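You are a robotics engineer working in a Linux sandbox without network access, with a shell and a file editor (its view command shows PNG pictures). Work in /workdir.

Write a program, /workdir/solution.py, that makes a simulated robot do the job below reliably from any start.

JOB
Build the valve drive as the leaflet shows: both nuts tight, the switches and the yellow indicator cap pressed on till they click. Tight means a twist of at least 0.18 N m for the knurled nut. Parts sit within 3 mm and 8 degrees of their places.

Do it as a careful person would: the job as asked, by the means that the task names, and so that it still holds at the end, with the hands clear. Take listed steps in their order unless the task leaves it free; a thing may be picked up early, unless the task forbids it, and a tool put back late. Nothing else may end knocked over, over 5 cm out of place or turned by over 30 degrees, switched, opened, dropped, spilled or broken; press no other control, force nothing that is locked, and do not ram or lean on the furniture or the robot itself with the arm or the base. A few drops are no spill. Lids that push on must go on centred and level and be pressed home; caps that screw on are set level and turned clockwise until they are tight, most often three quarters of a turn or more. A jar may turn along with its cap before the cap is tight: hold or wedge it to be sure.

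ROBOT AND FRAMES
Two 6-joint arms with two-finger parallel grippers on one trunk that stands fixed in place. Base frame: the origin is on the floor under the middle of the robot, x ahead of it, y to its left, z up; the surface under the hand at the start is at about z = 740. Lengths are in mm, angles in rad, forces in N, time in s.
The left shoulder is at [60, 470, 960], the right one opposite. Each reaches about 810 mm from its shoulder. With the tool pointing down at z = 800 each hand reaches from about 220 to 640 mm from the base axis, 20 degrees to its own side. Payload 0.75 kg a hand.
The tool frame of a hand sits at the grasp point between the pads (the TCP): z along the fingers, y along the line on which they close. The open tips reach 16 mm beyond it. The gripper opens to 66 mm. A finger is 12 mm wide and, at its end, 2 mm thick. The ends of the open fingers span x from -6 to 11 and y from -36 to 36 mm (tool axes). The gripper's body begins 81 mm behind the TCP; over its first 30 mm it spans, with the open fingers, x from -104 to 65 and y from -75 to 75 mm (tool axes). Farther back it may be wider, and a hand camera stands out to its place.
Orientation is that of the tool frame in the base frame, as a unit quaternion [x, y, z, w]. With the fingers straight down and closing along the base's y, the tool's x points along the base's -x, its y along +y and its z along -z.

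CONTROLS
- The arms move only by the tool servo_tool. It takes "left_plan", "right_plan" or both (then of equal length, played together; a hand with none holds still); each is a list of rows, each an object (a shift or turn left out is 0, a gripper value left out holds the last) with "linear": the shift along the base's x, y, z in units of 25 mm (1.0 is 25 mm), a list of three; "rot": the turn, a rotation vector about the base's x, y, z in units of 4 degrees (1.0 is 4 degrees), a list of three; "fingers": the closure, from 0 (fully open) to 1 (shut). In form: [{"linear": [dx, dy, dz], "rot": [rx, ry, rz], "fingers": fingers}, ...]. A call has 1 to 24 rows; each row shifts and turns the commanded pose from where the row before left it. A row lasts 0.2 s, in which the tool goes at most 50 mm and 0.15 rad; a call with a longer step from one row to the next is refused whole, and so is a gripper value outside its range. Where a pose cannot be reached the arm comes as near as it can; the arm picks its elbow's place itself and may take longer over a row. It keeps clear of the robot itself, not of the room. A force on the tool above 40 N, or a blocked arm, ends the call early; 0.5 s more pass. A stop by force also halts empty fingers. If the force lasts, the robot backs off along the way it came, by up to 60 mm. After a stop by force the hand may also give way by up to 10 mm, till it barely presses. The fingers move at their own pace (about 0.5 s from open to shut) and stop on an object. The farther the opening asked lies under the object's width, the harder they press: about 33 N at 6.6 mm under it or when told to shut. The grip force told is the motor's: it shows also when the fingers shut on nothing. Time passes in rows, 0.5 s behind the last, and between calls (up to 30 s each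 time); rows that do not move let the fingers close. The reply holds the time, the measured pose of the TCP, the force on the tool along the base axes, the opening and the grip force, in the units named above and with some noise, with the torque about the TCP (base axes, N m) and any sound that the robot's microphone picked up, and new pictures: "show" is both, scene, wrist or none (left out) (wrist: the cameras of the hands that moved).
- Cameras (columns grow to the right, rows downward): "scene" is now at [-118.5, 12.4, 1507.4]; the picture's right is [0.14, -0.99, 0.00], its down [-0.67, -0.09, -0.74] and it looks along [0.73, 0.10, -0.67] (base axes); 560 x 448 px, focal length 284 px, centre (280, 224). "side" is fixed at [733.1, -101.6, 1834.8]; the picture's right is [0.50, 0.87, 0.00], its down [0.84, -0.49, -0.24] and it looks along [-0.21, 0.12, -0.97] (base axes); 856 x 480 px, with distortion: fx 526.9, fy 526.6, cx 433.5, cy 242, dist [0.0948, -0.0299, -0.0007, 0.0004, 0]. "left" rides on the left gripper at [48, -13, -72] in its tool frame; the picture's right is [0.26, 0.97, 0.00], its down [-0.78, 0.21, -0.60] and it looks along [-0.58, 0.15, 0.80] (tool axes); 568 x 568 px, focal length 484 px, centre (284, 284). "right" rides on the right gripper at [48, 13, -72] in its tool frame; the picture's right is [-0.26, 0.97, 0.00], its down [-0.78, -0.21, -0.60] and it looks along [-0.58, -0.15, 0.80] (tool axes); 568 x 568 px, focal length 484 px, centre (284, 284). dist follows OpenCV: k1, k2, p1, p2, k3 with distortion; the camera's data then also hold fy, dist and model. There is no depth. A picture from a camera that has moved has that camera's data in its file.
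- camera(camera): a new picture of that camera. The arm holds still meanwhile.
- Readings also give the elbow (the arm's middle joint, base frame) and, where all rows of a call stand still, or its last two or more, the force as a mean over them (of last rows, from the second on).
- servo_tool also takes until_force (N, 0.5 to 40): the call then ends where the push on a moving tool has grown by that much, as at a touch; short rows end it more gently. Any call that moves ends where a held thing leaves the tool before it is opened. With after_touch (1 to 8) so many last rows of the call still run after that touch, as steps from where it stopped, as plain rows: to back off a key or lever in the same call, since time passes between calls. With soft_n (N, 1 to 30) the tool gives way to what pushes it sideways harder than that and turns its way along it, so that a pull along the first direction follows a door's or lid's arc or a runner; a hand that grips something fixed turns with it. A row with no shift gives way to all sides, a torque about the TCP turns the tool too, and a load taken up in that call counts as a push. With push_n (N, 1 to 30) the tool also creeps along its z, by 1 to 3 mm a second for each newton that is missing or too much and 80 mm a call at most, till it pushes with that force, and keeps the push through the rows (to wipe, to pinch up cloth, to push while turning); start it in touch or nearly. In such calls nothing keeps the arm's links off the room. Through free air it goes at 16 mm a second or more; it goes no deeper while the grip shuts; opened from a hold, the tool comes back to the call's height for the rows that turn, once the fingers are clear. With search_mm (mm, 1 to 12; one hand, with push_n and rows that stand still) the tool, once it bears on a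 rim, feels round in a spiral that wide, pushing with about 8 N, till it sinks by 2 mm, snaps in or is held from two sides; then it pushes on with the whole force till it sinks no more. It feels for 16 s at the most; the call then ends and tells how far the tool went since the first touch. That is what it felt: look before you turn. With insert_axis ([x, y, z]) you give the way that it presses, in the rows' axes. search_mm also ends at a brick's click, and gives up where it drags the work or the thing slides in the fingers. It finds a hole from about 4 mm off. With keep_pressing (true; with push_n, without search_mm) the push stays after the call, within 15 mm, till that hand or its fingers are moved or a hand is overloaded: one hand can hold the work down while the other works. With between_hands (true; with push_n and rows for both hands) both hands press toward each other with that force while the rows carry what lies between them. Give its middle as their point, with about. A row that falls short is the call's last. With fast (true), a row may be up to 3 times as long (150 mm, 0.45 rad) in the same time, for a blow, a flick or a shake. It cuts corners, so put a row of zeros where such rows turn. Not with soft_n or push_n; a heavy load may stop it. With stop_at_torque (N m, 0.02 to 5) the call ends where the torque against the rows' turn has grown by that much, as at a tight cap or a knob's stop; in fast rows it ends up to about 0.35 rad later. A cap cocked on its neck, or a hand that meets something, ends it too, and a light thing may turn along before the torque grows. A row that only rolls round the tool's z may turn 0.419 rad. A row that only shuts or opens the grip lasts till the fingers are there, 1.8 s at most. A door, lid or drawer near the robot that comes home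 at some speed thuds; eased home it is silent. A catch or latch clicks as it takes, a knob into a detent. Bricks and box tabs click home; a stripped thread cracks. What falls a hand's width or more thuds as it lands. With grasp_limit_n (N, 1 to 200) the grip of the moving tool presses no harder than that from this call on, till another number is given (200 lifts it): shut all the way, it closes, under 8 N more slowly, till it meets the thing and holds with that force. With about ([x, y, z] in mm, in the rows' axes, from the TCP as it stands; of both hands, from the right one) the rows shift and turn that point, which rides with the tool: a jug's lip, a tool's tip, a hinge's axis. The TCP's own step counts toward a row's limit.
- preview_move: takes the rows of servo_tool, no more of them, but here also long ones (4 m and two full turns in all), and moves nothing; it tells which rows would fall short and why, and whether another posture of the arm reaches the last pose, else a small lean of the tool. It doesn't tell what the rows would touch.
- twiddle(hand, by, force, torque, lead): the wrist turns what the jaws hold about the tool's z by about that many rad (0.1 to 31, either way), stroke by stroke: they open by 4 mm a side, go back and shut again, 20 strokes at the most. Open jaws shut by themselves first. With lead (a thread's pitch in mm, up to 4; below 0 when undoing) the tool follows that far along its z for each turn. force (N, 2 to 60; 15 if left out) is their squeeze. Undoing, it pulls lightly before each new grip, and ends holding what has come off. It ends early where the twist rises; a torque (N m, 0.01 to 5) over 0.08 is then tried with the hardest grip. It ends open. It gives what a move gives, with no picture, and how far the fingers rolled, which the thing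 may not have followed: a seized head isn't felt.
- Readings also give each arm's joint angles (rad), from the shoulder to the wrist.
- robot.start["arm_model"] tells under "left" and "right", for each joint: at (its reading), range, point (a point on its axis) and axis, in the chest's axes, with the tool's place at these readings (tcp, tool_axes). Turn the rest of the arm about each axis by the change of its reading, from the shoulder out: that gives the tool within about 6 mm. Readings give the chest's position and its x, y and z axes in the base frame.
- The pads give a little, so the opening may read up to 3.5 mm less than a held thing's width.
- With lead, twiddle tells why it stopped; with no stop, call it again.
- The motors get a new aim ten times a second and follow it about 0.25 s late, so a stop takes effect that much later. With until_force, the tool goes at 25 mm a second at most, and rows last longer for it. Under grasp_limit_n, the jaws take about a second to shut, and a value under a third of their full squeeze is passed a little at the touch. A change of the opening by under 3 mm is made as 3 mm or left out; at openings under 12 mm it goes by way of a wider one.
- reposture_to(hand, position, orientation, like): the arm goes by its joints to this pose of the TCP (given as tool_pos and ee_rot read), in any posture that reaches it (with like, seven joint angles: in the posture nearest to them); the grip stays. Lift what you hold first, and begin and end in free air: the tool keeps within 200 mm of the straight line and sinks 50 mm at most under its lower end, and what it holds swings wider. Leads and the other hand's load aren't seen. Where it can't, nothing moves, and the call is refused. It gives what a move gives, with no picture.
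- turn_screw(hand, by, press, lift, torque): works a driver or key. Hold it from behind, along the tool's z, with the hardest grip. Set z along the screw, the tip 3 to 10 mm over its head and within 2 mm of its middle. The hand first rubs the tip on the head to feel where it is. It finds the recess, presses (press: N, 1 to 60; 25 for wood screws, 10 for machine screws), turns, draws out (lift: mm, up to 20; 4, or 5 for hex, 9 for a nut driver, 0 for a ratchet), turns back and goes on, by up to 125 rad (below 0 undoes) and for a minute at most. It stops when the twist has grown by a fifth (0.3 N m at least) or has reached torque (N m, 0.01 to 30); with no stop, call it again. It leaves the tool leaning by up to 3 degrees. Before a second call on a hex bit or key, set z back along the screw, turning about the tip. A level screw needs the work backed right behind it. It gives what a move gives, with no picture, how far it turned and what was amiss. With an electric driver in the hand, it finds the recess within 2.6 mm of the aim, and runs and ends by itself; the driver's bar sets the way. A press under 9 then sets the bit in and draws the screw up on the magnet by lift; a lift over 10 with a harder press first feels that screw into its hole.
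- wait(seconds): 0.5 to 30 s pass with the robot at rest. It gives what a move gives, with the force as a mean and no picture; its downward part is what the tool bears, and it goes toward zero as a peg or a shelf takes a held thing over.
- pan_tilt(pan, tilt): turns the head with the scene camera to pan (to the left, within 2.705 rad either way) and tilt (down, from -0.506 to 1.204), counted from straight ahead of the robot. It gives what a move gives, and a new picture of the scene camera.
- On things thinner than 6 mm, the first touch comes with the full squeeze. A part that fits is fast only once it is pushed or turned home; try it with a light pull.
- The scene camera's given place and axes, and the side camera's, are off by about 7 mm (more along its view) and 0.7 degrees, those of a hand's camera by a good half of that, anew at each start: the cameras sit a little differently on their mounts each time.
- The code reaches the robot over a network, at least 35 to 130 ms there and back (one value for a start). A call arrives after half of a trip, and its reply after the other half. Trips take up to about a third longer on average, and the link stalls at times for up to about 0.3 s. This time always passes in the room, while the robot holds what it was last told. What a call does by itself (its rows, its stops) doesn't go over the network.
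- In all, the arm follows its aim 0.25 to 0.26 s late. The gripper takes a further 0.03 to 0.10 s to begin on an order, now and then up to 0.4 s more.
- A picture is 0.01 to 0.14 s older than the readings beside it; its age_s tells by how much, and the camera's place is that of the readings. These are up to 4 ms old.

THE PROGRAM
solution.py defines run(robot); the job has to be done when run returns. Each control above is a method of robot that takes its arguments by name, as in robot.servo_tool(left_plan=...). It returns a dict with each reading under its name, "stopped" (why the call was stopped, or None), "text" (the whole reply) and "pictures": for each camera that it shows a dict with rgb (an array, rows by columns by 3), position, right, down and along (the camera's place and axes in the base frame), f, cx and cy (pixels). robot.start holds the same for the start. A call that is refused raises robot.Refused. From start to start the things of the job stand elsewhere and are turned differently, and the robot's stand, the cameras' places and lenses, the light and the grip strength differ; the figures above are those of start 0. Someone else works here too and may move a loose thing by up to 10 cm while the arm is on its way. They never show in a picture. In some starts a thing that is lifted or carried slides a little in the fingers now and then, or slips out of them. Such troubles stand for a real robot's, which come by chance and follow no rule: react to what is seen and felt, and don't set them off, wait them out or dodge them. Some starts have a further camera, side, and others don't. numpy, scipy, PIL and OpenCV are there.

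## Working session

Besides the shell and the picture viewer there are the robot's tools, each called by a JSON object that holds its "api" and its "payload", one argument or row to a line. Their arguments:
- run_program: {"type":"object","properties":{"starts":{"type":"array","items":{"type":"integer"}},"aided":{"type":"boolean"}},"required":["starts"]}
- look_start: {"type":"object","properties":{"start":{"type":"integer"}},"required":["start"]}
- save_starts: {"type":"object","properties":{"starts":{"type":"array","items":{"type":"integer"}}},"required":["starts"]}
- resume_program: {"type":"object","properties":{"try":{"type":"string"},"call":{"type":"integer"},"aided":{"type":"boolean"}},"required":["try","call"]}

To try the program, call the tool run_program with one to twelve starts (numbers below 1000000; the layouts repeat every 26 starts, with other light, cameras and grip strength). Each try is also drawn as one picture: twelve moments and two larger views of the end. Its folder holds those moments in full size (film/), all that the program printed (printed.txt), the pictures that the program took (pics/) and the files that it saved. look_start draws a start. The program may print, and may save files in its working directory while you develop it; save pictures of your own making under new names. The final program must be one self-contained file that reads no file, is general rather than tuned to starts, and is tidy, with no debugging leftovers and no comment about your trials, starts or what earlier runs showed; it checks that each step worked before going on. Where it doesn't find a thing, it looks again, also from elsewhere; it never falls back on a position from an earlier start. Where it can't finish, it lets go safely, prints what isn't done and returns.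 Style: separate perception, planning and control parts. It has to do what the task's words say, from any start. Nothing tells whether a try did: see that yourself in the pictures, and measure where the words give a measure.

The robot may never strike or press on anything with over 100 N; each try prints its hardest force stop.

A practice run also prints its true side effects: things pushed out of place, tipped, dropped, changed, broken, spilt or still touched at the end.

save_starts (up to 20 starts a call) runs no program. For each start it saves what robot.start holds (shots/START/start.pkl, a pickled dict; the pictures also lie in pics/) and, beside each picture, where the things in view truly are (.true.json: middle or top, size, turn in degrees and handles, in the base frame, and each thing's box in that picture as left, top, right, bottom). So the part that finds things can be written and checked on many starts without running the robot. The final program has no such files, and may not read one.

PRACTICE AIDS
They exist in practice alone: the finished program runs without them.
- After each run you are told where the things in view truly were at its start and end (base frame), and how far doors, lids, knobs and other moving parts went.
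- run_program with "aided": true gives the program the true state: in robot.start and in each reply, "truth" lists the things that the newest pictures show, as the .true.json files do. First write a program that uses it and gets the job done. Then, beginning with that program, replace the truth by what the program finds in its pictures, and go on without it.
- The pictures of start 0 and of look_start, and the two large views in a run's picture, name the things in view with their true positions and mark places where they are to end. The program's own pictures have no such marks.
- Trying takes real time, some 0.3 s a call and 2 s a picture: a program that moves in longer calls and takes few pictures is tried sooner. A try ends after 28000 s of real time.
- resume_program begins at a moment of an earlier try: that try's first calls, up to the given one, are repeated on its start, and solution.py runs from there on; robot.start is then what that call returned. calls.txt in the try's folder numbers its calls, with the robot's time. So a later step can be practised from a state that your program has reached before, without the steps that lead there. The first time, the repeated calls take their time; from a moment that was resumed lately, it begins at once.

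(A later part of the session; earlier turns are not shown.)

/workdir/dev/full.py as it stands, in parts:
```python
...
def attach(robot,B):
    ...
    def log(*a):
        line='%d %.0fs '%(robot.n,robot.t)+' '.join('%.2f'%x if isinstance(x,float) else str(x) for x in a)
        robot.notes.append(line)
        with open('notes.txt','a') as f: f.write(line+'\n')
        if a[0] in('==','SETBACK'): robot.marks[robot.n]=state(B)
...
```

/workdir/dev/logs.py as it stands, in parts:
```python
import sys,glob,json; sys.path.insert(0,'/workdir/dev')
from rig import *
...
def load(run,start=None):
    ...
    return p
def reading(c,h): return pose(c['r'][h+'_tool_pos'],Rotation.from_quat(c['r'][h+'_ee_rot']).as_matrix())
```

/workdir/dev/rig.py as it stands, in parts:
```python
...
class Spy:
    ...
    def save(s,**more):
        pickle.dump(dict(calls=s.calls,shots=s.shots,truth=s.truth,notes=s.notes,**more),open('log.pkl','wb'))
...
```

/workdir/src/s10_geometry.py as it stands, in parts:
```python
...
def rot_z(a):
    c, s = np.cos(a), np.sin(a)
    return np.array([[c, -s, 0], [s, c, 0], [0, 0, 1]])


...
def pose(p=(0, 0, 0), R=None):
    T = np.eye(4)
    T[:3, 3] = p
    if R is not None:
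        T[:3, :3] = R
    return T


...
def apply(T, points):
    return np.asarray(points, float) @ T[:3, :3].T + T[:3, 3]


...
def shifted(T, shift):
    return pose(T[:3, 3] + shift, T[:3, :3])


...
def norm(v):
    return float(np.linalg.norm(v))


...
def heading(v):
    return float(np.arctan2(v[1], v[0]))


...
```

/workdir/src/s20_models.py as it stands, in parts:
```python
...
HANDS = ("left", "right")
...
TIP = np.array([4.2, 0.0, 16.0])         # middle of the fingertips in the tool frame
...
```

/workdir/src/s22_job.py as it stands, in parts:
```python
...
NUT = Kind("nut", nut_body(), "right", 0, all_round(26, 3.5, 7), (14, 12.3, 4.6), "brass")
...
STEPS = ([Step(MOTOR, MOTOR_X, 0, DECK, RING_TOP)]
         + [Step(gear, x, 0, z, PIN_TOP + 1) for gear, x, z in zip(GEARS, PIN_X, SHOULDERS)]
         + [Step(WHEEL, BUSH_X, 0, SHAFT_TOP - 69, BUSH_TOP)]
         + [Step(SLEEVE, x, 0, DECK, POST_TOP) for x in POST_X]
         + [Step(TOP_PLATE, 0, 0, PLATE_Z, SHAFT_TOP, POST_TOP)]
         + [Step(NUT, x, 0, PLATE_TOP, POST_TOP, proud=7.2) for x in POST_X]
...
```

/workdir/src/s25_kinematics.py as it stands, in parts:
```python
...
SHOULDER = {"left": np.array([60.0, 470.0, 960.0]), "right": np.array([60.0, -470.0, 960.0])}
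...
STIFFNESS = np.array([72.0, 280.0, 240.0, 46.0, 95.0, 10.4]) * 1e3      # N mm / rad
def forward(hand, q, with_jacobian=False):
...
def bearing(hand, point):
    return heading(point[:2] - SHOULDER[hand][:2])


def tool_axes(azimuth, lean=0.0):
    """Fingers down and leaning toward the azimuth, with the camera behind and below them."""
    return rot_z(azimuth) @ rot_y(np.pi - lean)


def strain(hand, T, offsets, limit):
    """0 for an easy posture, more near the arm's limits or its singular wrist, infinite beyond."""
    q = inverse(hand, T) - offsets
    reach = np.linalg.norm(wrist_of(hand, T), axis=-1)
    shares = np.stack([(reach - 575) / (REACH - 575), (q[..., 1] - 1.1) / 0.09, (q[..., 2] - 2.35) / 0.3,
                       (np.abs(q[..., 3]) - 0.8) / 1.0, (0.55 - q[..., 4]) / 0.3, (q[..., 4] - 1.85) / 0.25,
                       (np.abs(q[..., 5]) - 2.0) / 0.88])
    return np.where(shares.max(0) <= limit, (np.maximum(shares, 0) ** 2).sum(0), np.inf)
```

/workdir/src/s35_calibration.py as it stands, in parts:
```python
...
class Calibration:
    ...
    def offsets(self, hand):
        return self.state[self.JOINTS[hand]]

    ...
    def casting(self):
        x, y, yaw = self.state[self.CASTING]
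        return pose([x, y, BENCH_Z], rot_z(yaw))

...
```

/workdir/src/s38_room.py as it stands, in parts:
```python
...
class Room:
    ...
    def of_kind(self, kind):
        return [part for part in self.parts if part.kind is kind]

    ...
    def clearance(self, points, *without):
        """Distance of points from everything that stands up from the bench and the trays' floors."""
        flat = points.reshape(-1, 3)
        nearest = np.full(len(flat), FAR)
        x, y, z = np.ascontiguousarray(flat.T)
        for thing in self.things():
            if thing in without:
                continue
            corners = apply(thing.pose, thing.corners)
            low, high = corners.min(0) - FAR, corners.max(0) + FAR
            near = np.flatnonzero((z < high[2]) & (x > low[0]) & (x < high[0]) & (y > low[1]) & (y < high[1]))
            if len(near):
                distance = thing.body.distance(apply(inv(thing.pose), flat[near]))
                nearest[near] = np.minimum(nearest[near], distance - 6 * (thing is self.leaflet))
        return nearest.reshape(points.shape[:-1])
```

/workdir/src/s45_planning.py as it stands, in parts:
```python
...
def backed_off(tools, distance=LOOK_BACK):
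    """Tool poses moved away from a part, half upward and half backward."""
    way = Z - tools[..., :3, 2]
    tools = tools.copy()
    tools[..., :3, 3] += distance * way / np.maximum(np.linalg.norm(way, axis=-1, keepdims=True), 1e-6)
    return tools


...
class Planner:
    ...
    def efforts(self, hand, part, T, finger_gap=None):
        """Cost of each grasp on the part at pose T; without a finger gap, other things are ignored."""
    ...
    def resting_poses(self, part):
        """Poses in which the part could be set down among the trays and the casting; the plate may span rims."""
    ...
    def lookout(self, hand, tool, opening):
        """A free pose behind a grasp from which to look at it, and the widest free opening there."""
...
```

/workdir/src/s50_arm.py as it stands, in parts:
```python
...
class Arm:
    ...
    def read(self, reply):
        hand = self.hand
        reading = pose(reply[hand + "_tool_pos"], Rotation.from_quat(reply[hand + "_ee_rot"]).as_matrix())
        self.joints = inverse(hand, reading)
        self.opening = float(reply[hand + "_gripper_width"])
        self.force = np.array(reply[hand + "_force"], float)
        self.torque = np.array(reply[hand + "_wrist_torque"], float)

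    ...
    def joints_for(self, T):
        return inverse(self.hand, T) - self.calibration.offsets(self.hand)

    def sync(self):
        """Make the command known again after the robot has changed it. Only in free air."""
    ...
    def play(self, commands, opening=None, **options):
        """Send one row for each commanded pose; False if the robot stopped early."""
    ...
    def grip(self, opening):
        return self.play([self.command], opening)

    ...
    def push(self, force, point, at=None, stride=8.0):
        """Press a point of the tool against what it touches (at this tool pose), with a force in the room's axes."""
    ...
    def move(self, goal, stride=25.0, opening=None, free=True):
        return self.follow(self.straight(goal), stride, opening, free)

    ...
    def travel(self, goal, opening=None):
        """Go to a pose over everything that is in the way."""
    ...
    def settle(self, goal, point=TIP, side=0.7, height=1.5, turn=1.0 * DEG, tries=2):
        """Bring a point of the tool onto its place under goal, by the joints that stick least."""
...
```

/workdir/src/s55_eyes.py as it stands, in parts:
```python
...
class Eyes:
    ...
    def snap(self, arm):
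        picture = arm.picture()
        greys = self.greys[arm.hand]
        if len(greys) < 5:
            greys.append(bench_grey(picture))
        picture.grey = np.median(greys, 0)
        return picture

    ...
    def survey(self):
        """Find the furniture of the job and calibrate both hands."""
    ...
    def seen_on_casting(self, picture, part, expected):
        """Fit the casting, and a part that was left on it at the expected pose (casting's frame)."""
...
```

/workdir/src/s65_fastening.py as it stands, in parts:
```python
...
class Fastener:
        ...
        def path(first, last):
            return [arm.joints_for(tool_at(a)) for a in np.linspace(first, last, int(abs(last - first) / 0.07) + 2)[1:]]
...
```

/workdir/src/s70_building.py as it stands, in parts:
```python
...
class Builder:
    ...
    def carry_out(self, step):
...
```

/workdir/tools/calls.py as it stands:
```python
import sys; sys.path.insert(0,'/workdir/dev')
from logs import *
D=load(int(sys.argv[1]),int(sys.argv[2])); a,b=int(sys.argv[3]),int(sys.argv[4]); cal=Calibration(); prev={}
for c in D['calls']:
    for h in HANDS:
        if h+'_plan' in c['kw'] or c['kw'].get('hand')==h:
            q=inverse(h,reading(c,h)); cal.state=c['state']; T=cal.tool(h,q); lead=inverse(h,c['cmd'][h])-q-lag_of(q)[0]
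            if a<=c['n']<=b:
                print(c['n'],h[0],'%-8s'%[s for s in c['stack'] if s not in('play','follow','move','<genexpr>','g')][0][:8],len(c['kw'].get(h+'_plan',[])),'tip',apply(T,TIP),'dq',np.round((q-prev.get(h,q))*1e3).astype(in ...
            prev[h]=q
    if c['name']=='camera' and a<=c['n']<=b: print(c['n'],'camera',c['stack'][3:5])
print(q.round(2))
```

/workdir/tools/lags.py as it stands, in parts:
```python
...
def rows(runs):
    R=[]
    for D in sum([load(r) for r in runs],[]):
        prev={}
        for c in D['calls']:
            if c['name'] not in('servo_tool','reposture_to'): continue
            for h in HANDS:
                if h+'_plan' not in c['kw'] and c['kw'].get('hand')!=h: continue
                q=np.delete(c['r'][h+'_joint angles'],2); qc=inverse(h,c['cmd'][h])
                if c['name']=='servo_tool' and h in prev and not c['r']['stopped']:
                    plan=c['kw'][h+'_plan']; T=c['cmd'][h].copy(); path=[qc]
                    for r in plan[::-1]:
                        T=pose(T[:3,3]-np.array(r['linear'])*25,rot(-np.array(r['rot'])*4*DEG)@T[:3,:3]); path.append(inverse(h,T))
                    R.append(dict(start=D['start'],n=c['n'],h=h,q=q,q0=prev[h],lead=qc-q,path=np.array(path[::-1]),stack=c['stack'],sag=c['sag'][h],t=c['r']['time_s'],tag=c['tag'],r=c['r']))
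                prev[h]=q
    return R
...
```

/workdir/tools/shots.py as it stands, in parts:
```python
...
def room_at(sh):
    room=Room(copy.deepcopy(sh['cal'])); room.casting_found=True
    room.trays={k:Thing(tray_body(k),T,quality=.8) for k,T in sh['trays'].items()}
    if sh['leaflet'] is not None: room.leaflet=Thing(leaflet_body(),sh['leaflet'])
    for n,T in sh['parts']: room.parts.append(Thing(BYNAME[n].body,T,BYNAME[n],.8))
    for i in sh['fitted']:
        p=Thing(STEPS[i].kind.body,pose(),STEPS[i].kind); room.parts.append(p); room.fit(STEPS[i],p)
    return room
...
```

View /tmp/m.png

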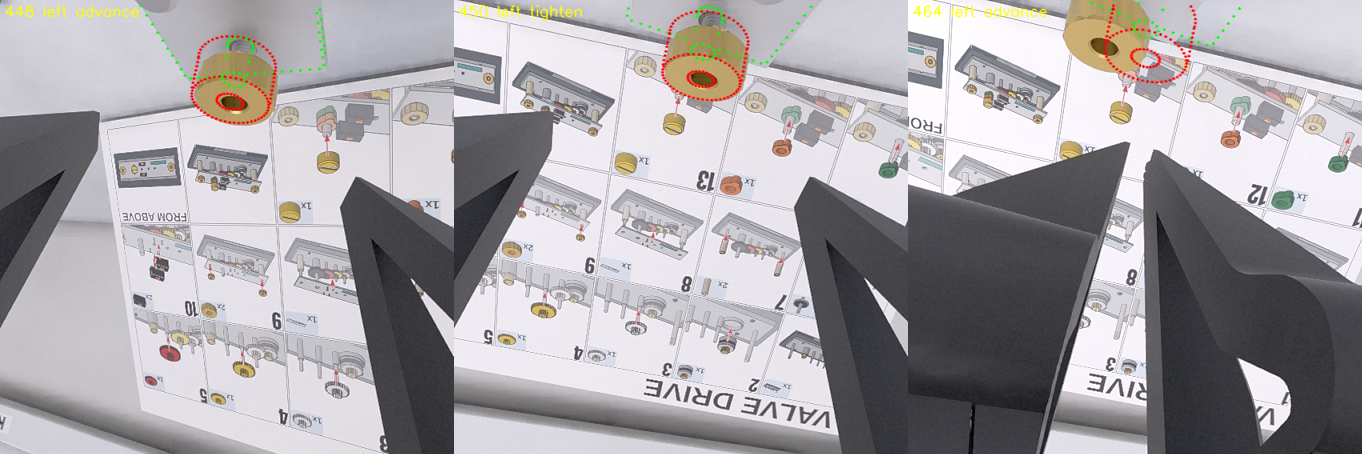

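```bash
cd /workdir; awk '$1>=205 && $1<=262' runs/023_start4/notes.txt | sed 's/  */ /g' | cut -c1-130; python3 tools/calls.py 23 4 220 238 | cut -c1-190;  awk '$1>=204 && $1<=250' runs/023_start18/notes.txt | sed 's/  */ /g' | cut -c1-130; python3 tools/shots.py 23 4 208,224,232 0.8
```

```text
205 290s casting False 0.83 16.07 [ 0.2 0.9 -0.4 0.1 -0. 0.1]
205 290s seen 0.73 [ 0.4 0.1 -1. -0.1 0.2 -0. ]
205 290s == top plate
205 290s transfer right False lean 16.88 [ 655.1 -409.4 757.9]
209 300s look [ 0.8 -1.1 0.6 -0.5 -0.9 -0.1] 0.80
213 305s closed 51.60 52 [ 0.3 -0.4 -0.3 0.5 0.2 -0. ]
215 307s in hand 0.61 [ 0.5 -0.2 1. -0.6 0. 0.1] 51.60
217 311s in hand 0.65 [ 0.7 -0.3 1.1 -0.5 -0.1 0. ] 51.60
219 314s down 1.50 [ 1.3 -0. 1.3 0.2 -0.2 -0.1]
222 318s transfer right True lean 32.25 [ 505.3 -161.6 756.3]
224 320s look [ 0.4 3.9 -4.2 -16.5 -0. 0.5] 0.81
228 325s at grasp [-1. 1.7 4.5 -0.2 0.1 0.5] [-11.8 -8.3 14. ]
229 327s SETBACK the fingers did not get round the top plate
229 327s transfer right True lean 32.32 [ 505.7 -160.5 752.5]
232 333s look [ 0.7 0.6 0.8 -0.7 0.2 -0.2] 0.81
236 338s at grasp [-1.3 1.1 4.5 -0.4 -0.1 0.4] [-16. -9.4 19.1]
237 339s SETBACK the fingers did not get round the top plate
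237 339s transfer right True lean 35.85 [ 506.4 -160. 753.2]
239 340s look [-0.3 0.2 -0.3 -0.1 -0. -0. ] 0.81
243 345s at grasp [ 0.3 1. 4.9 0.2 -0.3 0.1] [-15.6 -9. 19.2]
244 346s SETBACK the fingers did not get round the top plate
244 346s transfer right True lean 39.43 [ 506.1 -159.8 753. ]
247 353s look [ 1. 0.5 -0.7 1.2 0.1 0.6] 0.81
251 358s at grasp [-1.4 1.2 4.1 -0.8 -0. 0.6] [-19.1 -11.6 23.3]
252 359s SETBACK the fingers did not get round the top plate
252 359s transfer right True lean 35.33 [ 507.1 -159. 752.2]
254 361s look [ 0.3 -0. -0. -0.2 -0.1 -0. ] 0.81
258 365s at grasp [-0.7 1.1 4.4 -0.3 0.1 0.8] [-21. -13.6 21.2]
259 367s SETBACK the fingers did not get round the top plate
259 367s transfer right True lean 35.45 [ 507.3 -159. 752.2]
262 374s look [ 1. 0.8 0.9 -1. 0.1 -0.2] 0.81
220 r grip     1 tip [ 492.2 -162.2  745.8] dq [ 0  9 -4 -2  4  3] lead [ 1 11  8  1 -5  2] F [-10  -7   3] 60.7  
221 r release  6 tip [ 497.3 -162.7  788. ] dq [ -6 -46 -55  -1 100  10] lead [ -2 -17  -6  -1   2   2] F [ 1  1 -5] 60.7  
222 r grip     1 tip [ 497.5 -162.7  788.6] dq [ 0  0 -2  0  2  0] lead [ -1 -18  -4  -1   0   2] F [ 2  0 -5] 65.8  
223 r travel   11 tip [ 494.7 -162.3  794.2] dq [ 194 -413  887 -864 -962  806] lead [ 3 18  5 -9 -4  8] F [2 1 4] 65.8  
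224 camera ['inspect', 'pick']
225 r pick     5 tip [ 496.7 -158.3  776.1] dq [  80  161 -216  -45  316  -94] lead [ 1 17 -6 -9  1  1] F [-6 -8  4] 60.7  
226 r pick     4 tip [ 504.3 -160.7  751.4] dq [-15  61 -24 -24 -35  19] lead [ -5  26  -6 -19 -11  23] F [-12 -11  12] 59.8  
227 r settle   1 tip [ 504.5 -160.6  751.4] dq [ 1  1  1 -7 -1  3] lead [ -8  27  -6  -7 -14  14] F [-11  -9  12] 59.5  
228 r settle   1 tip [ 504.7 -160.4  751.5] dq [ 0  0 -1  0  0 -2] lead [ -9  29  -4 -11 -17  20] F [-12  -8  14] 59.5  
229 r pick     5 tip [ 495.1 -157.   787.7] dq [ 19 -88  28  40  52 -28] lead [  2 -12   7   0   1   0] F [ 8  8 -6] 60.7  
230 r travel   24 tip [ 498.4 -157.9  786.2] dq [  -13    12   -30    86    27 -3203] lead [ 0 20 -5 -3  0 -6] F [-3 -2  2] 65.8  
231 r travel   2 tip [ 498.2 -158.   784.9] dq [ 0  2  0  0 -1 -5] lead [ 0 18 -6 -2  1 -1] F [-5 -6  3] 65.8  
232 camera ['inspect', 'pick']
233 r pick     2 tip [ 497.9 -158.9  773.6] dq [  0  32 -19   2   9  -8] lead [  0  19 -10  -4   4  -5] F [-7 -7  2] 60.7  
234 r pick     4 tip [ 505.  -161.1  752.1] dq [-11  54 -18 -30 -33  19] lead [ -8  31 -11  -5 -16  14] F [-15 -10  15] 59.3  
235 r settle   1 tip [ 505.1 -160.9  752. ] dq [ 0  0 -1  0  0 -2] lead [-10  31  -6  -5 -22  18] F [-17 -12  18] 58.8  
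236 r settle   1 tip [ 505.1 -160.7  751.9] dq [ 0  1 -1  0  0  0] lead [-12  33  -5  -5 -24  19] F [-16  -9  19] 58.6  
237 r pick     5 tip [ 496.1 -156.3  786.9] dq [ 18 -80  17  42  57 -31] lead [  0 -14   8   0  -1  -2] F [ 7  7 -6] 60.7  
238 r travel   3 tip [ 483.3 -153.   788.4] dq [  38  -38  100 -105  -58  136] lead [  0 -13  15 -16 -10  12] F [ 8  9 -5] 65.8  
[-0.  -0.4  2.1 -0.   1.4 -0.1]
204 278s casting False 0.70 5.63 [ 1.4 2.2 -0.8 0.1 -0. 0.3]
204 278s seen 0.74 [ 2.3 0.9 -1.5 -1. -0.4 0. ]
204 278s == top plate
204 278s transfer right True lean 35.19 [ 618.5 -436.2 756.8]
208 287s look [ 0.1 -6.2 -1.6 0.2 -0.4 -0.2] 0.80
212 292s at grasp [ 0.8 1.6 2.2 -0.1 -0.2 -0.4] [4. 2.6 6.9]
213 293s SETBACK the fingers did not get round the top plate
213 293s transfer right True lean 35.01 [ 618.6 -442.4 755.2]
215 294s look [-0.1 0.1 -0.1 -0. -0.1 -0. ] 0.80
219 299s at grasp [ 0.7 1.5 2.3 -0.1 -0.6 -0. ] [1.5 3.2 9. ]
220 300s SETBACK the fingers did not get round the top plate
220 300s transfer right False lean 1.70 [ 618.5 -442.3 755.1]
222 303s look [ 0.6 -0.8 1.3 -0.2 -0.1 -0.4] 0.82
226 308s closed 51.20 52 [ 0.3 -0.2 -1.3 0.1 -0.2 0.1]
228 310s in hand 0.64 [ 0.2 -0.2 -0.1 -0.1 0.2 0.2] 51.20
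230 314s in hand 0.69 [-0. -0.3 0.3 -0.1 0.1 0.1] 51.20
232 317s down 1.50 [ 1.9 -0.8 1.4 0.1 -0.3 -0.1]
235 320s transfer right True lean 40.31 [ 545.7 -161.6 756.3]
237 323s look [ -2.3 2.8 -5.7 -13.9 0.5 0.1] 0.82
241 328s at grasp [-1.3 3.5 4.2 -0. -0. 0.6] [-13.8 -7.1 16.6]
242 329s SETBACK the fingers did not get round the top plate
242 329s transfer right True lean 38.04 [ 543.4 -161.1 750.8]
244 331s look [ 0.2 -0.1 0.1 0. -0. -0.1] 0.83
248 336s at grasp [ 0.8 1.9 4.2 0.1 -0.1 0.4] [-13.7 -10.8 15.7]
249 337s SETBACK the fingers did not get round the top plate
249 337s transfer right True lean 41.77 [ 543.5 -161.2 750.9]
```

View /tmp/m.png

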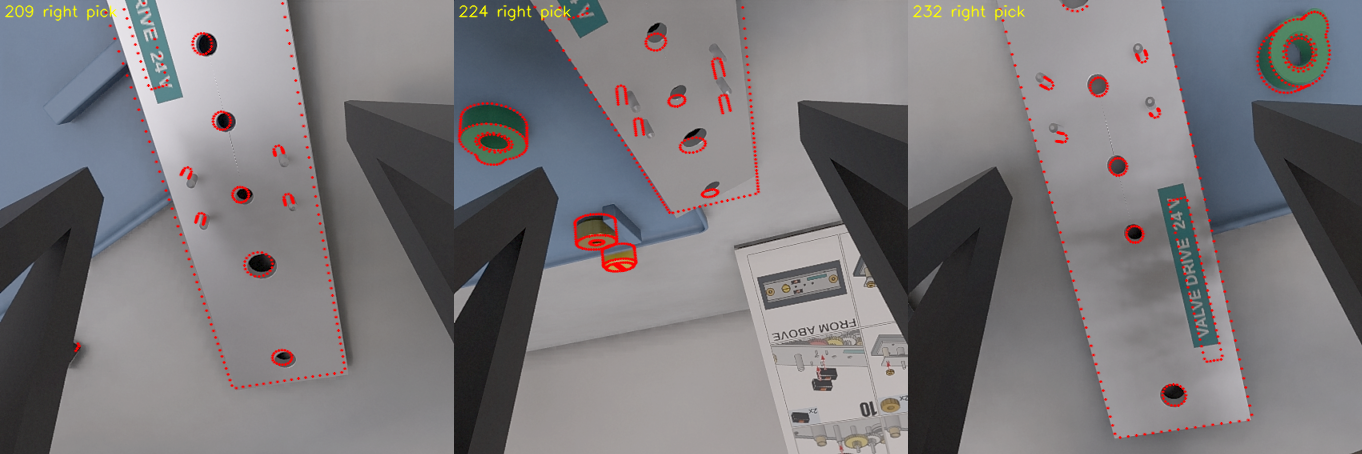

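```bash
cd /workdir; awk '$1>=594' runs/023_start2/notes.txt | grep -v casting | sed 's/  */ /g' | cut -c1-130 | head -48; python3 tools/shots.py 23 2 598,608,613,623,636,666 0.8
```

```text
594 865s seen 0.72 [ 0.6 -0.2 -0.1 0. 0.3 0. ]
594 865s == switch
594 865s transfer right False lean 50.10 [ 378.3 -144.6 750.4]
599 877s look [1.6 0.9 0.5 1.3 0.1 0.7] 0.92
604 882s closed 27.00 28 [ 0.2 0.2 -0. -0. -0.1 -0.1]
606 884s in hand 0.91 [-0.9 -0.1 0.5 0. -1.2 -0. ] 27.00
608 890s surprise [ -4.1 95. -22.4 -39.5 -56.1 54.2]
610 891s surprise [ -2.8 94.1 -21.4 -43.2 -49.8 55.5]
611 891s in hand 0.92 [-0.8 -0. 0.9 -0.1 -0.4 0.1] 27.00
612 894s surprise [ -5.3 130.6 -38.2 -43.7 -56.5 52.1]
614 901s down 1.50 [-0.8 -1. 68. 1.5 -0.5 -0.8]
616 904s surprise [ -7.6 86. 60.4 -57.9 -113. 89.1]
617 905s transfer left True lean 1.56 [290.9 138.1 817.7]
623 917s SETBACK the switch is not where it was
623 917s transfer left False lean 10.19 [309.4 135.2 745.6]
625 921s look [ 1.9 0.4 -0.3 0.7 0.7 -0.6] 0.91
629 925s closed 27.40 28 [ 0.5 0.8 0.8 -0.1 -0. 0.7]
631 926s in hand 0.88 [-0.2 0.1 -0. 0. 2.3 0.4] 27.40
633 930s in hand 0.90 [-0.2 0. 0.6 0.1 0.1 0.3] 27.40
635 932s down 1.50 [ 1.2 -0.6 0.1 -0.2 -0.1 -0.1]
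638 936s transfer right False lean 49.83 [349.4 -72.2 750.8]
642 946s look [ 1. -2.2 0.3 0.9 0.1 -1.3] 0.91
647 951s closed 27.00 28 [0.4 0.9 0.6 0.5 0.1 0.1]
649 952s in hand 0.59 [-0. -0. 0.4 0.2 -0.7 0.3] 27.00
651 959s surprise [ -2.7 83.2 -4.2 -39.5 -56. 65. ]
653 960s surprise [ -2.3 83.9 -7.6 -35. -38.3 67.6]
654 960s in hand 0.92 [ 0.2 -0. 0.2 -0.2 -0.3 0.3] 27.00
655 962s surprise [ -3.2 114.1 -6.8 -56.5 -71.3 88.8]
657 969s down 1.50 [ 1.1 5.1 70.1 1.9 -0.9 0.1]
659 973s surprise [ -4.4 73.5 77.3 -73.3 -116.9 116. ]
660 974s transfer left True lean 6.88 [292.7 145.2 819.9]
666 987s SETBACK the switch is not where it was
666 987s transfer left False lean 5.01 [310.1 157.3 746. ]
668 994s look [ 0.5 -0.7 0.1 -0.8 0.4 0. ] 0.87
672 998s closed 27.00 28 [ 0.8 -1. 0.2 0.1 0.1 -0.1]
674 1000s in hand 0.85 [ 0.2 -0.2 -0.6 0.3 2.2 0.3] 27.00
676 1003s in hand 0.21 [ 0.1 -0.2 0.2 -0. 0.5 0.3] 27.00
678 1005s down 1.50 [ 0.9 -0.5 0.9 -0.1 -0.2 -0. ]
681 1009s transfer left False lean 40.00 [305.7 251.7 746.6]
683 1011s look [-1.5 1.4 -0.4 -0.4 0.6 -0.5] 0.87
687 1016s closed 27.00 28 [-0.2 -0.8 -0.9 0.2 -0.3 -0.3]
689 1017s in hand 0.77 [ 0.7 -0. 0.4 0.1 -0.9 0.1] 27.00
692 1024s in hand 0.82 [ 1.3 -0.2 0.8 0.4 7.2 0.1] 27.00
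694 1026s in hand 0.83 [ 0.7 0.1 -1. -0. 1.3 0.1] 27.00
695 1027s surprise [ 3.4 75.5 -39.1 -32.6 10.1 34.3]
696 1029s down 1.50 [-2.6 -2.9 28.1 -1.2 2.5 -0.3]
698 1032s surprise [ 4.1 61.4 10.5 -36.1 -20.4 55. ]
699 1033s transfer left True lean 2.77 [288.1 12.1 777. ]
```

View /tmp/m.png

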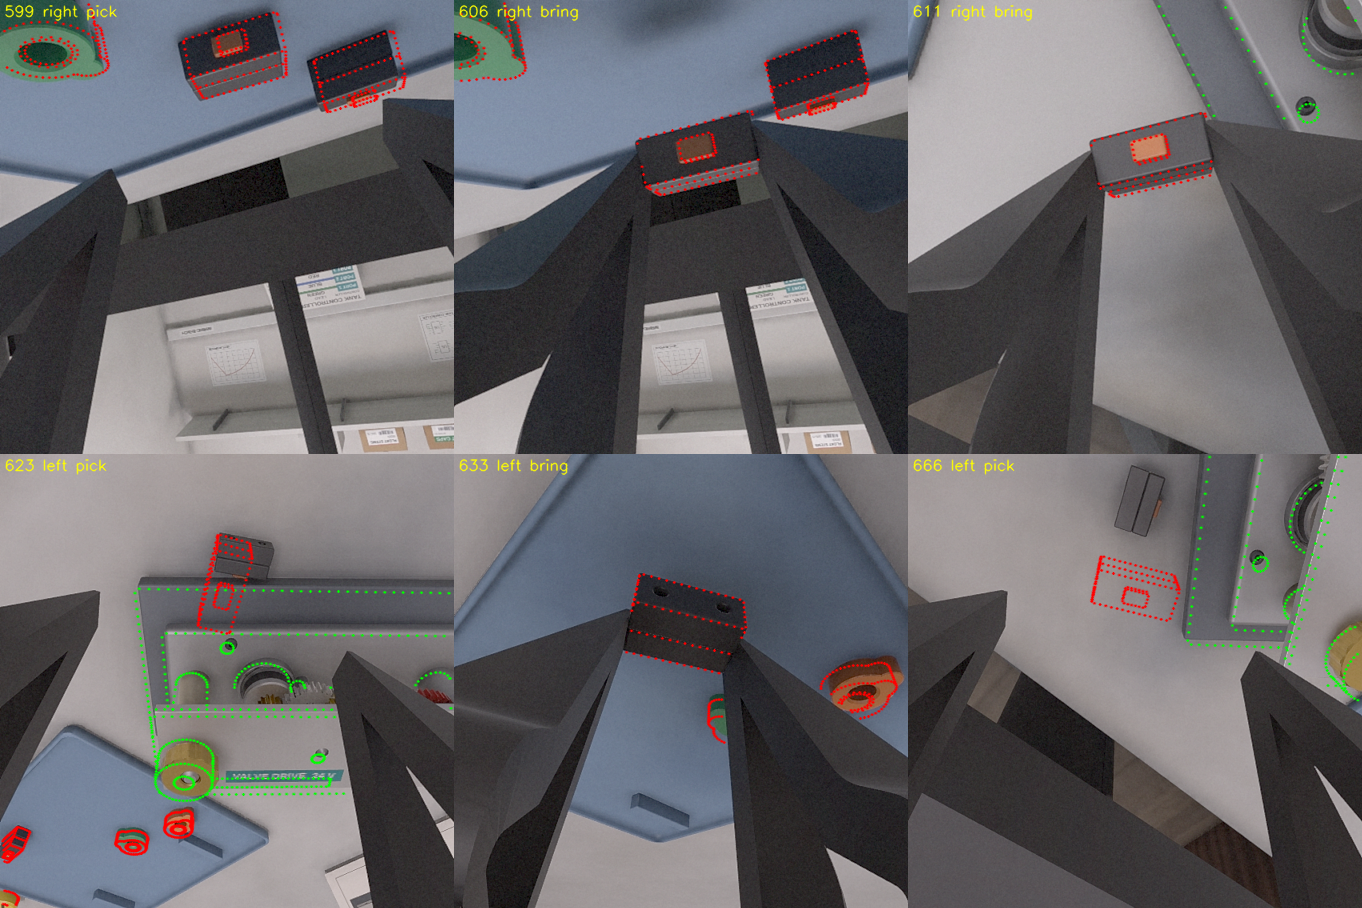

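```bash
cd /workdir; python3 - <<'E'
import sys,re; sys.path.insert(0,'/workdir/dev')
from logs import *
import collections
known=('time_s','left_','right_','chest','head pan','truth')
C=collections.Counter(); ex={}
for D in load(23):
    for c in D['calls']:
        for l in c['r']['text'].split('\n'):
            if l and not l.startswith(known):
                k=re.sub(r'[-\d.]+','#',l)[:150]; C[k]+=1; ex.setdefault(k,[]).append((D['start'],c['n'],l[:330]))
for k,n in C.most_common(30): print(n,ex[k][0],[e[:2] for e in ex[k][1:5]] if n<60 else '')
D=load(23,2)
for c in D['calls']:
    if c['n'] in(608,612,613,695): h='right' if c['n']<690 else 'left'; print(c['n'],c['r'][h+'_tool_pos'],c['cmd'][h][:3,3],c['cmd'][h][:3,2]*10,c['r'][h+'_force'],c['r'][h+'_joint angles'],c['r'][h+'_elbow'],[k for k in c['r'] if not k.startswith(('left','right'))])
E
```

```text
2358 (10, 2, "left joints allow a turn about the tool's z of: [2.967, -2.967]") 
1730 (10, 4, "right joints allow a turn about the tool's z of: [2.967, -2.967]") 
1260 (10, 6, 'taken') 
697 (14, 476, 'stops so far: 1, the hardest at 40 N') 
78 (10, 384, 'stopped in row 14 (left hand): the torque grew by the amount asked; the commanded pose is now the measured one') 
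18 (10, 485, 'stopped in row 14 (right hand): the torque grew by the amount asked; the commanded pose is now the measured one') [(10, 494), (10, 505), (10, 526), (22, 335)]
18 (2, 766, 'stops so far: 1') [(2, 767), (2, 768), (2, 770), (2, 771)]
14 (2, 693, "left hand out of reach, approached as far as the arm can: row 3 (row 3: the arm would meet the robot's body; short by 8.0 mm and 0.017 rad)") [(2, 695), (2, 696), (2, 713), (2, 715)]
12 (2, 607, "right hand out of reach, approached as far as the arm can: row 22 (row 22: the arm would meet the robot's body; short by 43.0 mm and 0.017 rad)") [(2, 610), (2, 612), (2, 614), (2, 650)]
5 (10, 515, 'stopped in row 6 (right hand): the held thing left the tool; the commanded pose is now the measured one') [(22, 857), (22, 867), (22, 876), (23, 973)]
5 (10, 572, 'heard: snap') [(10, 595), (10, 657), (23, 890), (23, 919)]
5 (14, 476, 'stopped in row 3 (left hand): the force on the tool passed its limit at 40 N (the readings are from after the stop); the commanded pose is now the measured one') [(14, 479), (14, 482), (14, 485), (14, 488)]
3 (22, 819, 'stopped in row 7 (right hand): the force on the tool passed its limit at 40 N (the readings are from after the stop); the commanded pose is now the measured one') [(23, 919), (4, 295)]
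1 (10, 532, "right hand out of reach, approached as far as the arm can: row 1 (row 1: the arm can't take that pose from this posture; short by 0.0 mm and 0.052 rad)") []
1 (14, 489, 'stopped in row 5 (left hand): the held thing left the tool; the commanded pose is now the measured one') []
1 (2, 766, "stopped in row 4 (left hand): the arm was blocked (arm near the robot's body); the commanded pose is now the measured one") []
1 (2, 776, 'left hand out of reach, approached as far as the arm can: row 14 (row 14: joint 6 at its end (1 is at the shoulder); short by 4.0 mm and 0.122 rad)') []
608 [274.4, 136.8, 831.6] [273.6 139.8 790.1] [ 5.6  3.7 -7.5] [-1.7, -5.3, 5.6] [1.384, 0.89, 0.0, 1.103, -0.787, 0.763, -1.752] [110.0, -204.0, 1103.0] ['stopped', 'text', 'time_s', 'chest position', 'chest axes', 'head pan, tilt', 'truth']
612 [273.9, 138.7, 831.8] [278.2 144.4 777.8] [ 5.5  3.8 -7.5] [-0.1, -2.4, 2.4] [1.381, 0.888, 0.0, 1.103, -0.777, 0.749, -1.751] [111.0, -203.9, 1103.1] ['stopped', 'text', 'time_s', 'chest position', 'chest axes', 'head pan, tilt', 'truth']
613 [275.4, 140.4, 849.7] [278.7 144.4 794.7] [ 5.5  3.8 -7.4] [-0.2, 0.7, 3.4] [1.381, 0.86, 0.0, 1.103, -0.777, 0.757, -1.751] [110.1, -208.9, 1110.8] ['stopped', 'text', 'time_s', 'chest position', 'chest axes', 'head pan, tilt', 'truth']
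695 [279.0, -3.6, 797.9] [280.5  -7.2 780.3] [ 7.8  3.7 -5. ] [-1.3, 11.3, 4.1] [1.447, 1.058, 0.0, 1.035, -0.922, 1.534, 2.131] [96.0, 181.8, 1056.0] ['stopped', 'text', 'time_s', 'chest position', 'chest axes', 'head pan, tilt', 'truth']
```

```bash
cd /workdir; python3 tools/mont.py /tmp/m.png 2 1.2 start0/pics/000_scene.png::g start0/pics/000_side.png 2>&1 | tail -1; cat tools/mont.py | head -20; python3 - <<'E'
import sys; sys.path.insert(0,'/workdir/dev')
from logs import *
sys.path.insert(0,'/workdir/tools')
from shots import room_at
D=load(23,5); sh=[s for s in D['shots'] if s['n']<=190][-1]; room=room_at(sh); P=Planner(room)
part=room.of_kind(TOP_PLATE)[0]; R=P.resting_poses(part); print(len(R),'casting',room.calibration.casting()[:3,3],{k:t.pose[:2,3] for k,t in room.trays.items()})
for T in R:
    e=[P.efforts(h,part,T,PICK_GAP).min() for h in HANDS]
    if np.isfinite(e).all() or T[1,3]>-120 and T[1,3]<250: print(T[:3,3],heading(T[:3,0])/DEG,np.round(e,1))
seat=room.calibration.casting()@STEPS[7].rest
print([P.efforts(h,part,seat,RELEASE_GAP).min() for h in HANDS],[P.efforts(h,part,part.pose,PICK_GAP).min() for h in HANDS])
E
```

```text
import sys,cv2,numpy as np
# usage: mont.py out cols scale file[:rot][:x0,y0,x1,y1] ...
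out,cols,sc=sys.argv[1],int(sys.argv[2]),float(sys.argv[3])
ims=[]
for a in sys.argv[4:]:
    p=a.split(':'); im=cv2.imread(p[0]); rot=False
    for o in p[1:]:
        if o=='r': rot=True
        elif o=='g': im=(255*(im/255.)**0.6).astype(np.uint8)
        elif o: x0,y0,x1,y1=map(int,o.split(',')); im=im[y0:y1,x0:x1]
    if rot: im=im[::-1,::-1]
    ims.append(cv2.resize(im,None,fx=sc,fy=sc,interpolation=cv2.INTER_CUBIC if sc>=1 else cv2.INTER_AREA))
h=max(i.shape[0] for i in ims); w=max(i.shape[1] for i in ims)
rows=(len(ims)+cols-1)//cols
M=np.zeros((rows*h,cols*w,3),np.uint8)
for k,i in enumerate(ims): M[k//cols*h:k//cols*h+i.shape[0],k%cols*w:k%cols*w+i.shape[1]]=i
cv2.imwrite(out,M)
138 casting [515.7  66.  740. ] {'left': array([506.8, 414.6]), 'right': array([ 513.5, -143.9])}
[455.8 170.8 740. ] 0.0 [ 0. inf]
[455.8 170.8 740. ] 180.0 [ 0. inf]
[399.8 226.8 749. ] 59.99999999999999 [ 0. inf]
[399.8 226.8 749. ] -120.00000000000001 [ 0. inf]
[455.8 226.8 740. ] 0.0 [ 0. inf]
[455.8 226.8 749. ] 29.999999999999996 [ 0. inf]
[455.8 226.8 740. ] 149.99999999999997 [ 0. inf]
[455.8 226.8 740. ] 180.0 [ 0. inf]
[455.8 226.8 749. ] -150.00000000000003 [ 0. inf]
[455.8 226.8 740. ] -30.00000000000003 [ 0. inf]
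[511.8 212.8 740. ] 0.0 [ 0. inf]
[511.8 212.8 740. ] 149.99999999999997 [ 0. inf]
[511.8 212.8 740. ] 180.0 [ 0. inf]
[511.8 212.8 740. ] -30.00000000000003 [ 0. inf]
[567.8 212.8 740. ] 0.0 [ 0. inf]
[567.8 212.8 740. ] 29.999999999999996 [ 0. inf]
[567.8 212.8 740. ] 149.99999999999997 [ 0. inf]
[567.8 212.8 740. ] 180.0 [ 0. inf]
[567.8 212.8 740. ] -150.00000000000003 [ 0. inf]
[567.8 212.8 740. ] -30.00000000000003 [ 0. inf]
[np.float64(0.0), np.float64(inf)] [np.float64(inf), np.float64(0.0)]
```

View /tmp/m.png

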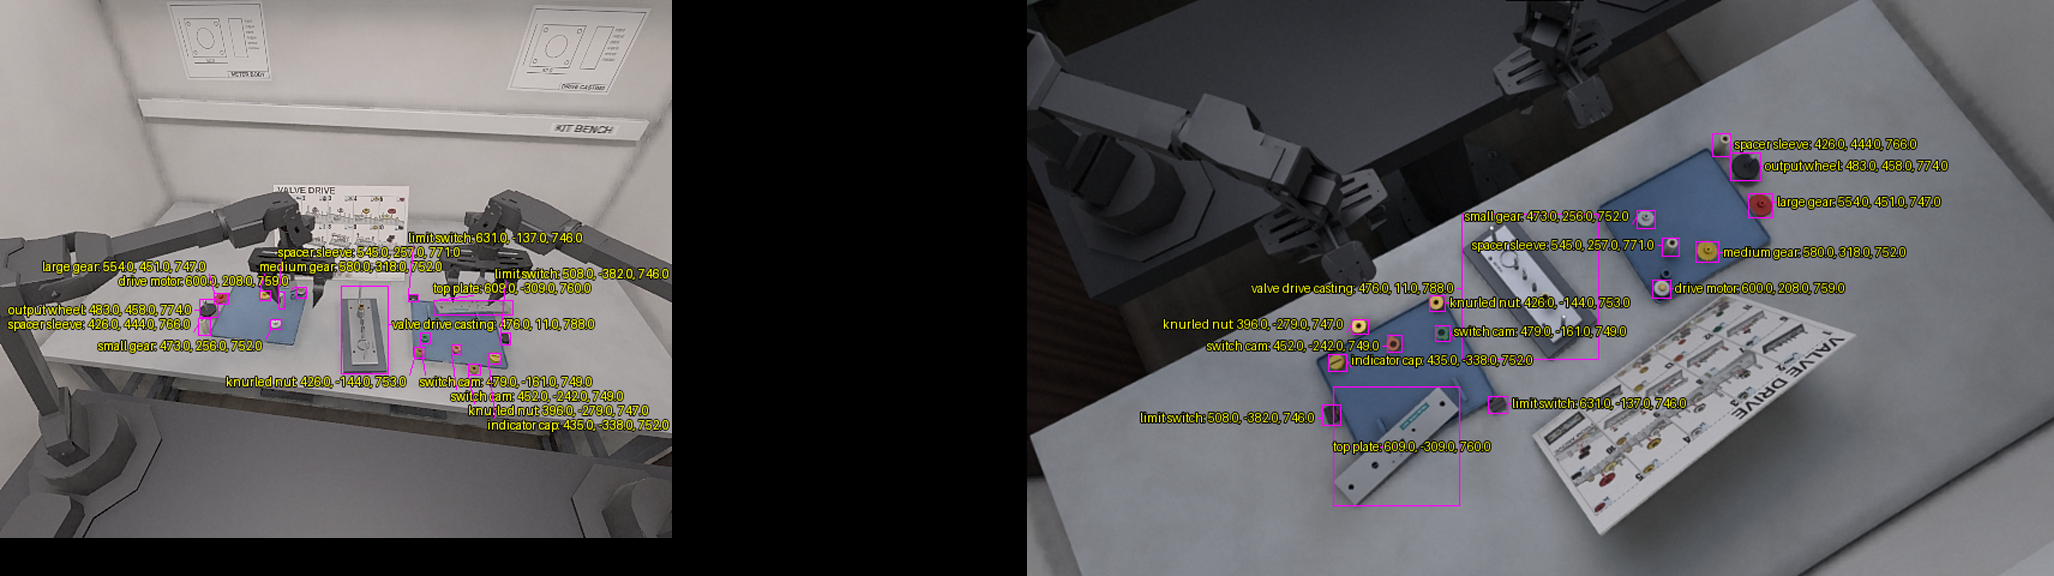

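```bash
cd /workdir
python3 - <<'E'
import re
p='/workdir/src/s38_room.py'; s=open(p).read()
s=s.replace('''            if len(near):
                distance = thing.body.distance(apply(inv(thing.pose), flat[near]))
                nearest[near] = np.minimum(nearest[near], distance - 6 * (thing is self.leaflet))
''','''            for some in np.split(near, range(20000, len(near), 20000)):
                distance = thing.body.distance(apply(inv(thing.pose), flat[some]))
                nearest[some] = np.minimum(nearest[some], distance - 6 * (thing is self.leaflet))
''')
open(p,'w').write(s)
p='/workdir/src/s25_kinematics.py'; s=open(p).read()
s=s.replace("- 2.0) / 0.88])","- 2.0) / 0.8])")
open(p,'w').write(s)
E
cat > solution.py <<'E'
import sys,json; sys.path.insert(0,'/workdir/dev')
from full import *
def layout(robot):
    c=[t for t in robot.start['truth'] if 'casting' in t['name']][0]['centre']; best=None
    for n in range(26):
        for t in json.load(open('/workdir/shots/%d/pics/000_scene.true.json'%n)) if False else TR[n]:
            if 'casting' in t['name']:
                d=norm(np.subtract(t['centre'],c)); best=min(best or (d,n),(d,n))
    return best[1]
TR={}
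for n in range(26):
    f=glob.glob('/workdir/shots/%d/**/*scene*.true.json'%n,recursive=True)[0]; j=json.load(open(f)); TR[n]=j if isinstance(j,list) else j['things']
def probe(robot,B):
    out=[]; arm=B.arms['right']; arm.sync()
    for x,y,lean,roll,az in itertools.product(range(130,430,36),(-130,90),(0,25,45,56,-30),(0,90,180),(0,-.6)):
        R=tool_axes(bearing('right',np.array([x,y]))+az,lean*DEG)@rot_z(roll*DEG*.9)
        T=pose([x,y,985],R); Ts=np.array([shifted(T,-11*i*Z) for i in range(23)])
        if (az and roll) or not np.isfinite(strain('right',Ts,0,1.0)).all(): continue
        st=gap(T,arm.command); rows=[dict(linear=(st[:3]/25).tolist(),rot=(st[3:]/4/DEG).tolist())]+[dict(linear=[0,0,-11/25])]*22
        try: r=robot.r.preview_move(right_plan=rows); out.append((T,r['text']))
        except robot.Refused as e: out.append((T,'REF '+str(e)))
    pickle.dump(out,open('probe.pkl','wb')); print(len(out))
def nutz(robot,B):
    w=B.room.calibration.casting(); return [(t['centre'][2],t['yaw']) for t in robot.now if 'nut' in t['name'] and t['centre'][2]>770]
def forced(arm,tools,forces,point):
    qs=[arm.joints_for(T) for T in tools]; cmds,_=arm.led(qs); out=[]
    for q,c,F in zip(qs,cmds,forces):
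        T,J=forward(arm.hand,q+arm.calibration.offsets(arm.hand),True)
        out.append(forward(arm.hand,c+J.T@np.r_[F,np.cross(T[:3,:3]@point,F)]/STIFFNESS))
    return out
def crank(robot,B,log,step,nut,down,drag,rows):
    cast=B.room.calibration.casting(); top=apply(cast,step.rest[:3,3]+14*Z); best=None
    for hand,lean in itertools.product(HANDS,range(20,70,4)):
        R=tool_axes(bearing(hand,top),lean*DEG); point=TIP+4.5*X
        Ts=np.array([pose(top+9*rot_z(a)@X-7*Z-R@point,R) for a in range(6)]); c=B.planner.strain(hand,Ts).max()+(lean/40)**2
        if best is None or c<best[0]: best=c,hand,R,lean
    _,hand,R,lean=best; arm=B.eyes.use(hand); log('crank',hand,lean,down,drag,rows); b=bearing(hand,top)
    def at(a,z=0): return pose(top+8.5*rot_z(b-a+np.pi)@X+z*Z-R@point,R)
    arm.travel(*B.planner.lookout(hand,at(0),40)); B.eyes.seen_on_casting(B.eyes.snap(arm),nut,step.rest); top=apply(B.room.calibration.casting(),step.rest[:3,3]+14*Z)
    arm.move(at(0,8),12,0); arm.settle(at(0,5),point,side=1,height=2.5); arm.move(at(0,-2),4,free=False); arm.push(-down*Z,point,at(0)); log('touch',apply(arm.tool,point)-top,nutz(robot,B))
    for k in range(4):
        z=apply(arm.tool,point)[2]-top[2]; A=np.arange(1,25)*2*np.pi/rows+k*24*2*np.pi/rows
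        arm.play(forced(arm,[at(a,z-a0*.1) for a,a0 in zip(A,A-A[0])],[-down*Z-drag*rot_z(b-a+np.pi)@Y for a in A],point))
        log('c',rot_z(-b)@(apply(arm.tool,point)-top),nutz(robot,B),arm.stopped or '')
    arm.move(backed_off(arm.tool),14,free=False); arm.grip(66); B.eyes.snap(arm); log('end',nutz(robot,B))
def roll(robot,B,log,step,nut,side,length):
    cast=B.room.calibration.casting(); mid=apply(cast,step.rest[:3,3]); best=None
    for hand,lean in itertools.product(HANDS,range(44,70,4)):
        R=tool_axes(bearing(hand,mid),lean*DEG); u=rot_z(bearing(hand,mid))@X
        Ts=np.array([pose(mid+9*Z+s*u-R@TIP,R) for s in (-2,length)]); c=B.planner.strain(hand,Ts).max()+(lean/40)**2
        if best is None or c<best[0]: best=c,hand,R,lean,u
    _,hand,R,lean,u=best; arm=B.eyes.use(hand); log('roll',hand,lean,side,length); v=np.cross(Z,u)
    def at(s,w=0,z=0): return pose(mid+(10+z)*Z+s*u+w*v-R@TIP,R)
    arm.travel(*B.planner.lookout(hand,at(0),40)); B.eyes.seen_on_casting(B.eyes.snap(arm),nut,step.rest); mid=apply(B.room.calibration.casting(),step.rest[:3,3])
    arm.move(backed_off(at(0),25),opening=33); arm.move(at(0),12); arm.settle(at(0),side=1.3); arm.grip(29); log('touch',apply(arm.tool,TIP)-mid,nutz(robot,B))
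    for k in range(4):
        z=min((nutz(robot,B) or [(835,)])[0][0]-835,0); Ts=[]; Fs=[]
        for _ in range(2):
            for s,w in [(s,-1) for s in (0,0,.25,.5,.75,1)]+[(s,1) for s in (1,1,.75,.5,.25,0)]: Ts.append(at(s*length,2*w,z)); Fs.append(side*w*v)
        arm.play(forced(arm,Ts,Fs,TIP)); log('r',rot_z(-heading(u))@(apply(arm.tool,TIP)-mid),nutz(robot,B),arm.stopped or '')
    arm.move(at(0,0,z),8,40,free=False); arm.move(backed_off(arm.tool),14,free=False); B.eyes.snap(arm); log('end',nutz(robot,B))
VAR={22:(crank,8,0,12),14:(crank,8,1.2,12),18:(crank,12,1.,24),4:(crank,8,.8,12),10:(crank,12,.6,12),5:(crank,5,.6,24),0:(roll,2,16),17:(roll,3.5,16),23:(roll,2,22)}
def run(robot):
    n=layout(robot); robot=Spy(robot); B=Builder(robot); log=attach(robot,B)
    try:
        if n not in VAR: return probe(robot,B)
        scan=B.eyes.scan; B.eyes.scan=lambda side,kinds,c,a,b,*r: scan(side,[NUT],c,1 if side=='left' else 2,1 if side=='left' else 4,*r)
        B.eyes.survey(); B.eyes.scan=scan
        step=max(STEPS[8:10],key=lambda s:min(norm(apply(B.room.calibration.casting(),s.seat[:3,3])-SHOULDER[h]) for h in HANDS))
        B.fastener.tighten=lambda s,p:(VAR[n][0](robot,B,log,s,p,*VAR[n][1:]),1/0)
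        B.carry_out(step)
    except ZeroDivisionError: pass
    except Exception: print(traceback.format_exc()[-500:])
    robot.save()
E
python3 -c "
import solution as s; print(len(s.TR), s.TR[0][0])"
```

```text
26 {'name': 'valve drive casting', 'centre': [476.0, 11.0, 788.0], 'size': [250.0, 110.0, 95.0], 'yaw': 9.0, 'tilt': 0, 'foot_top_z': [740.0, 835.0], 'box': [284, 238, 323, 311]}
```

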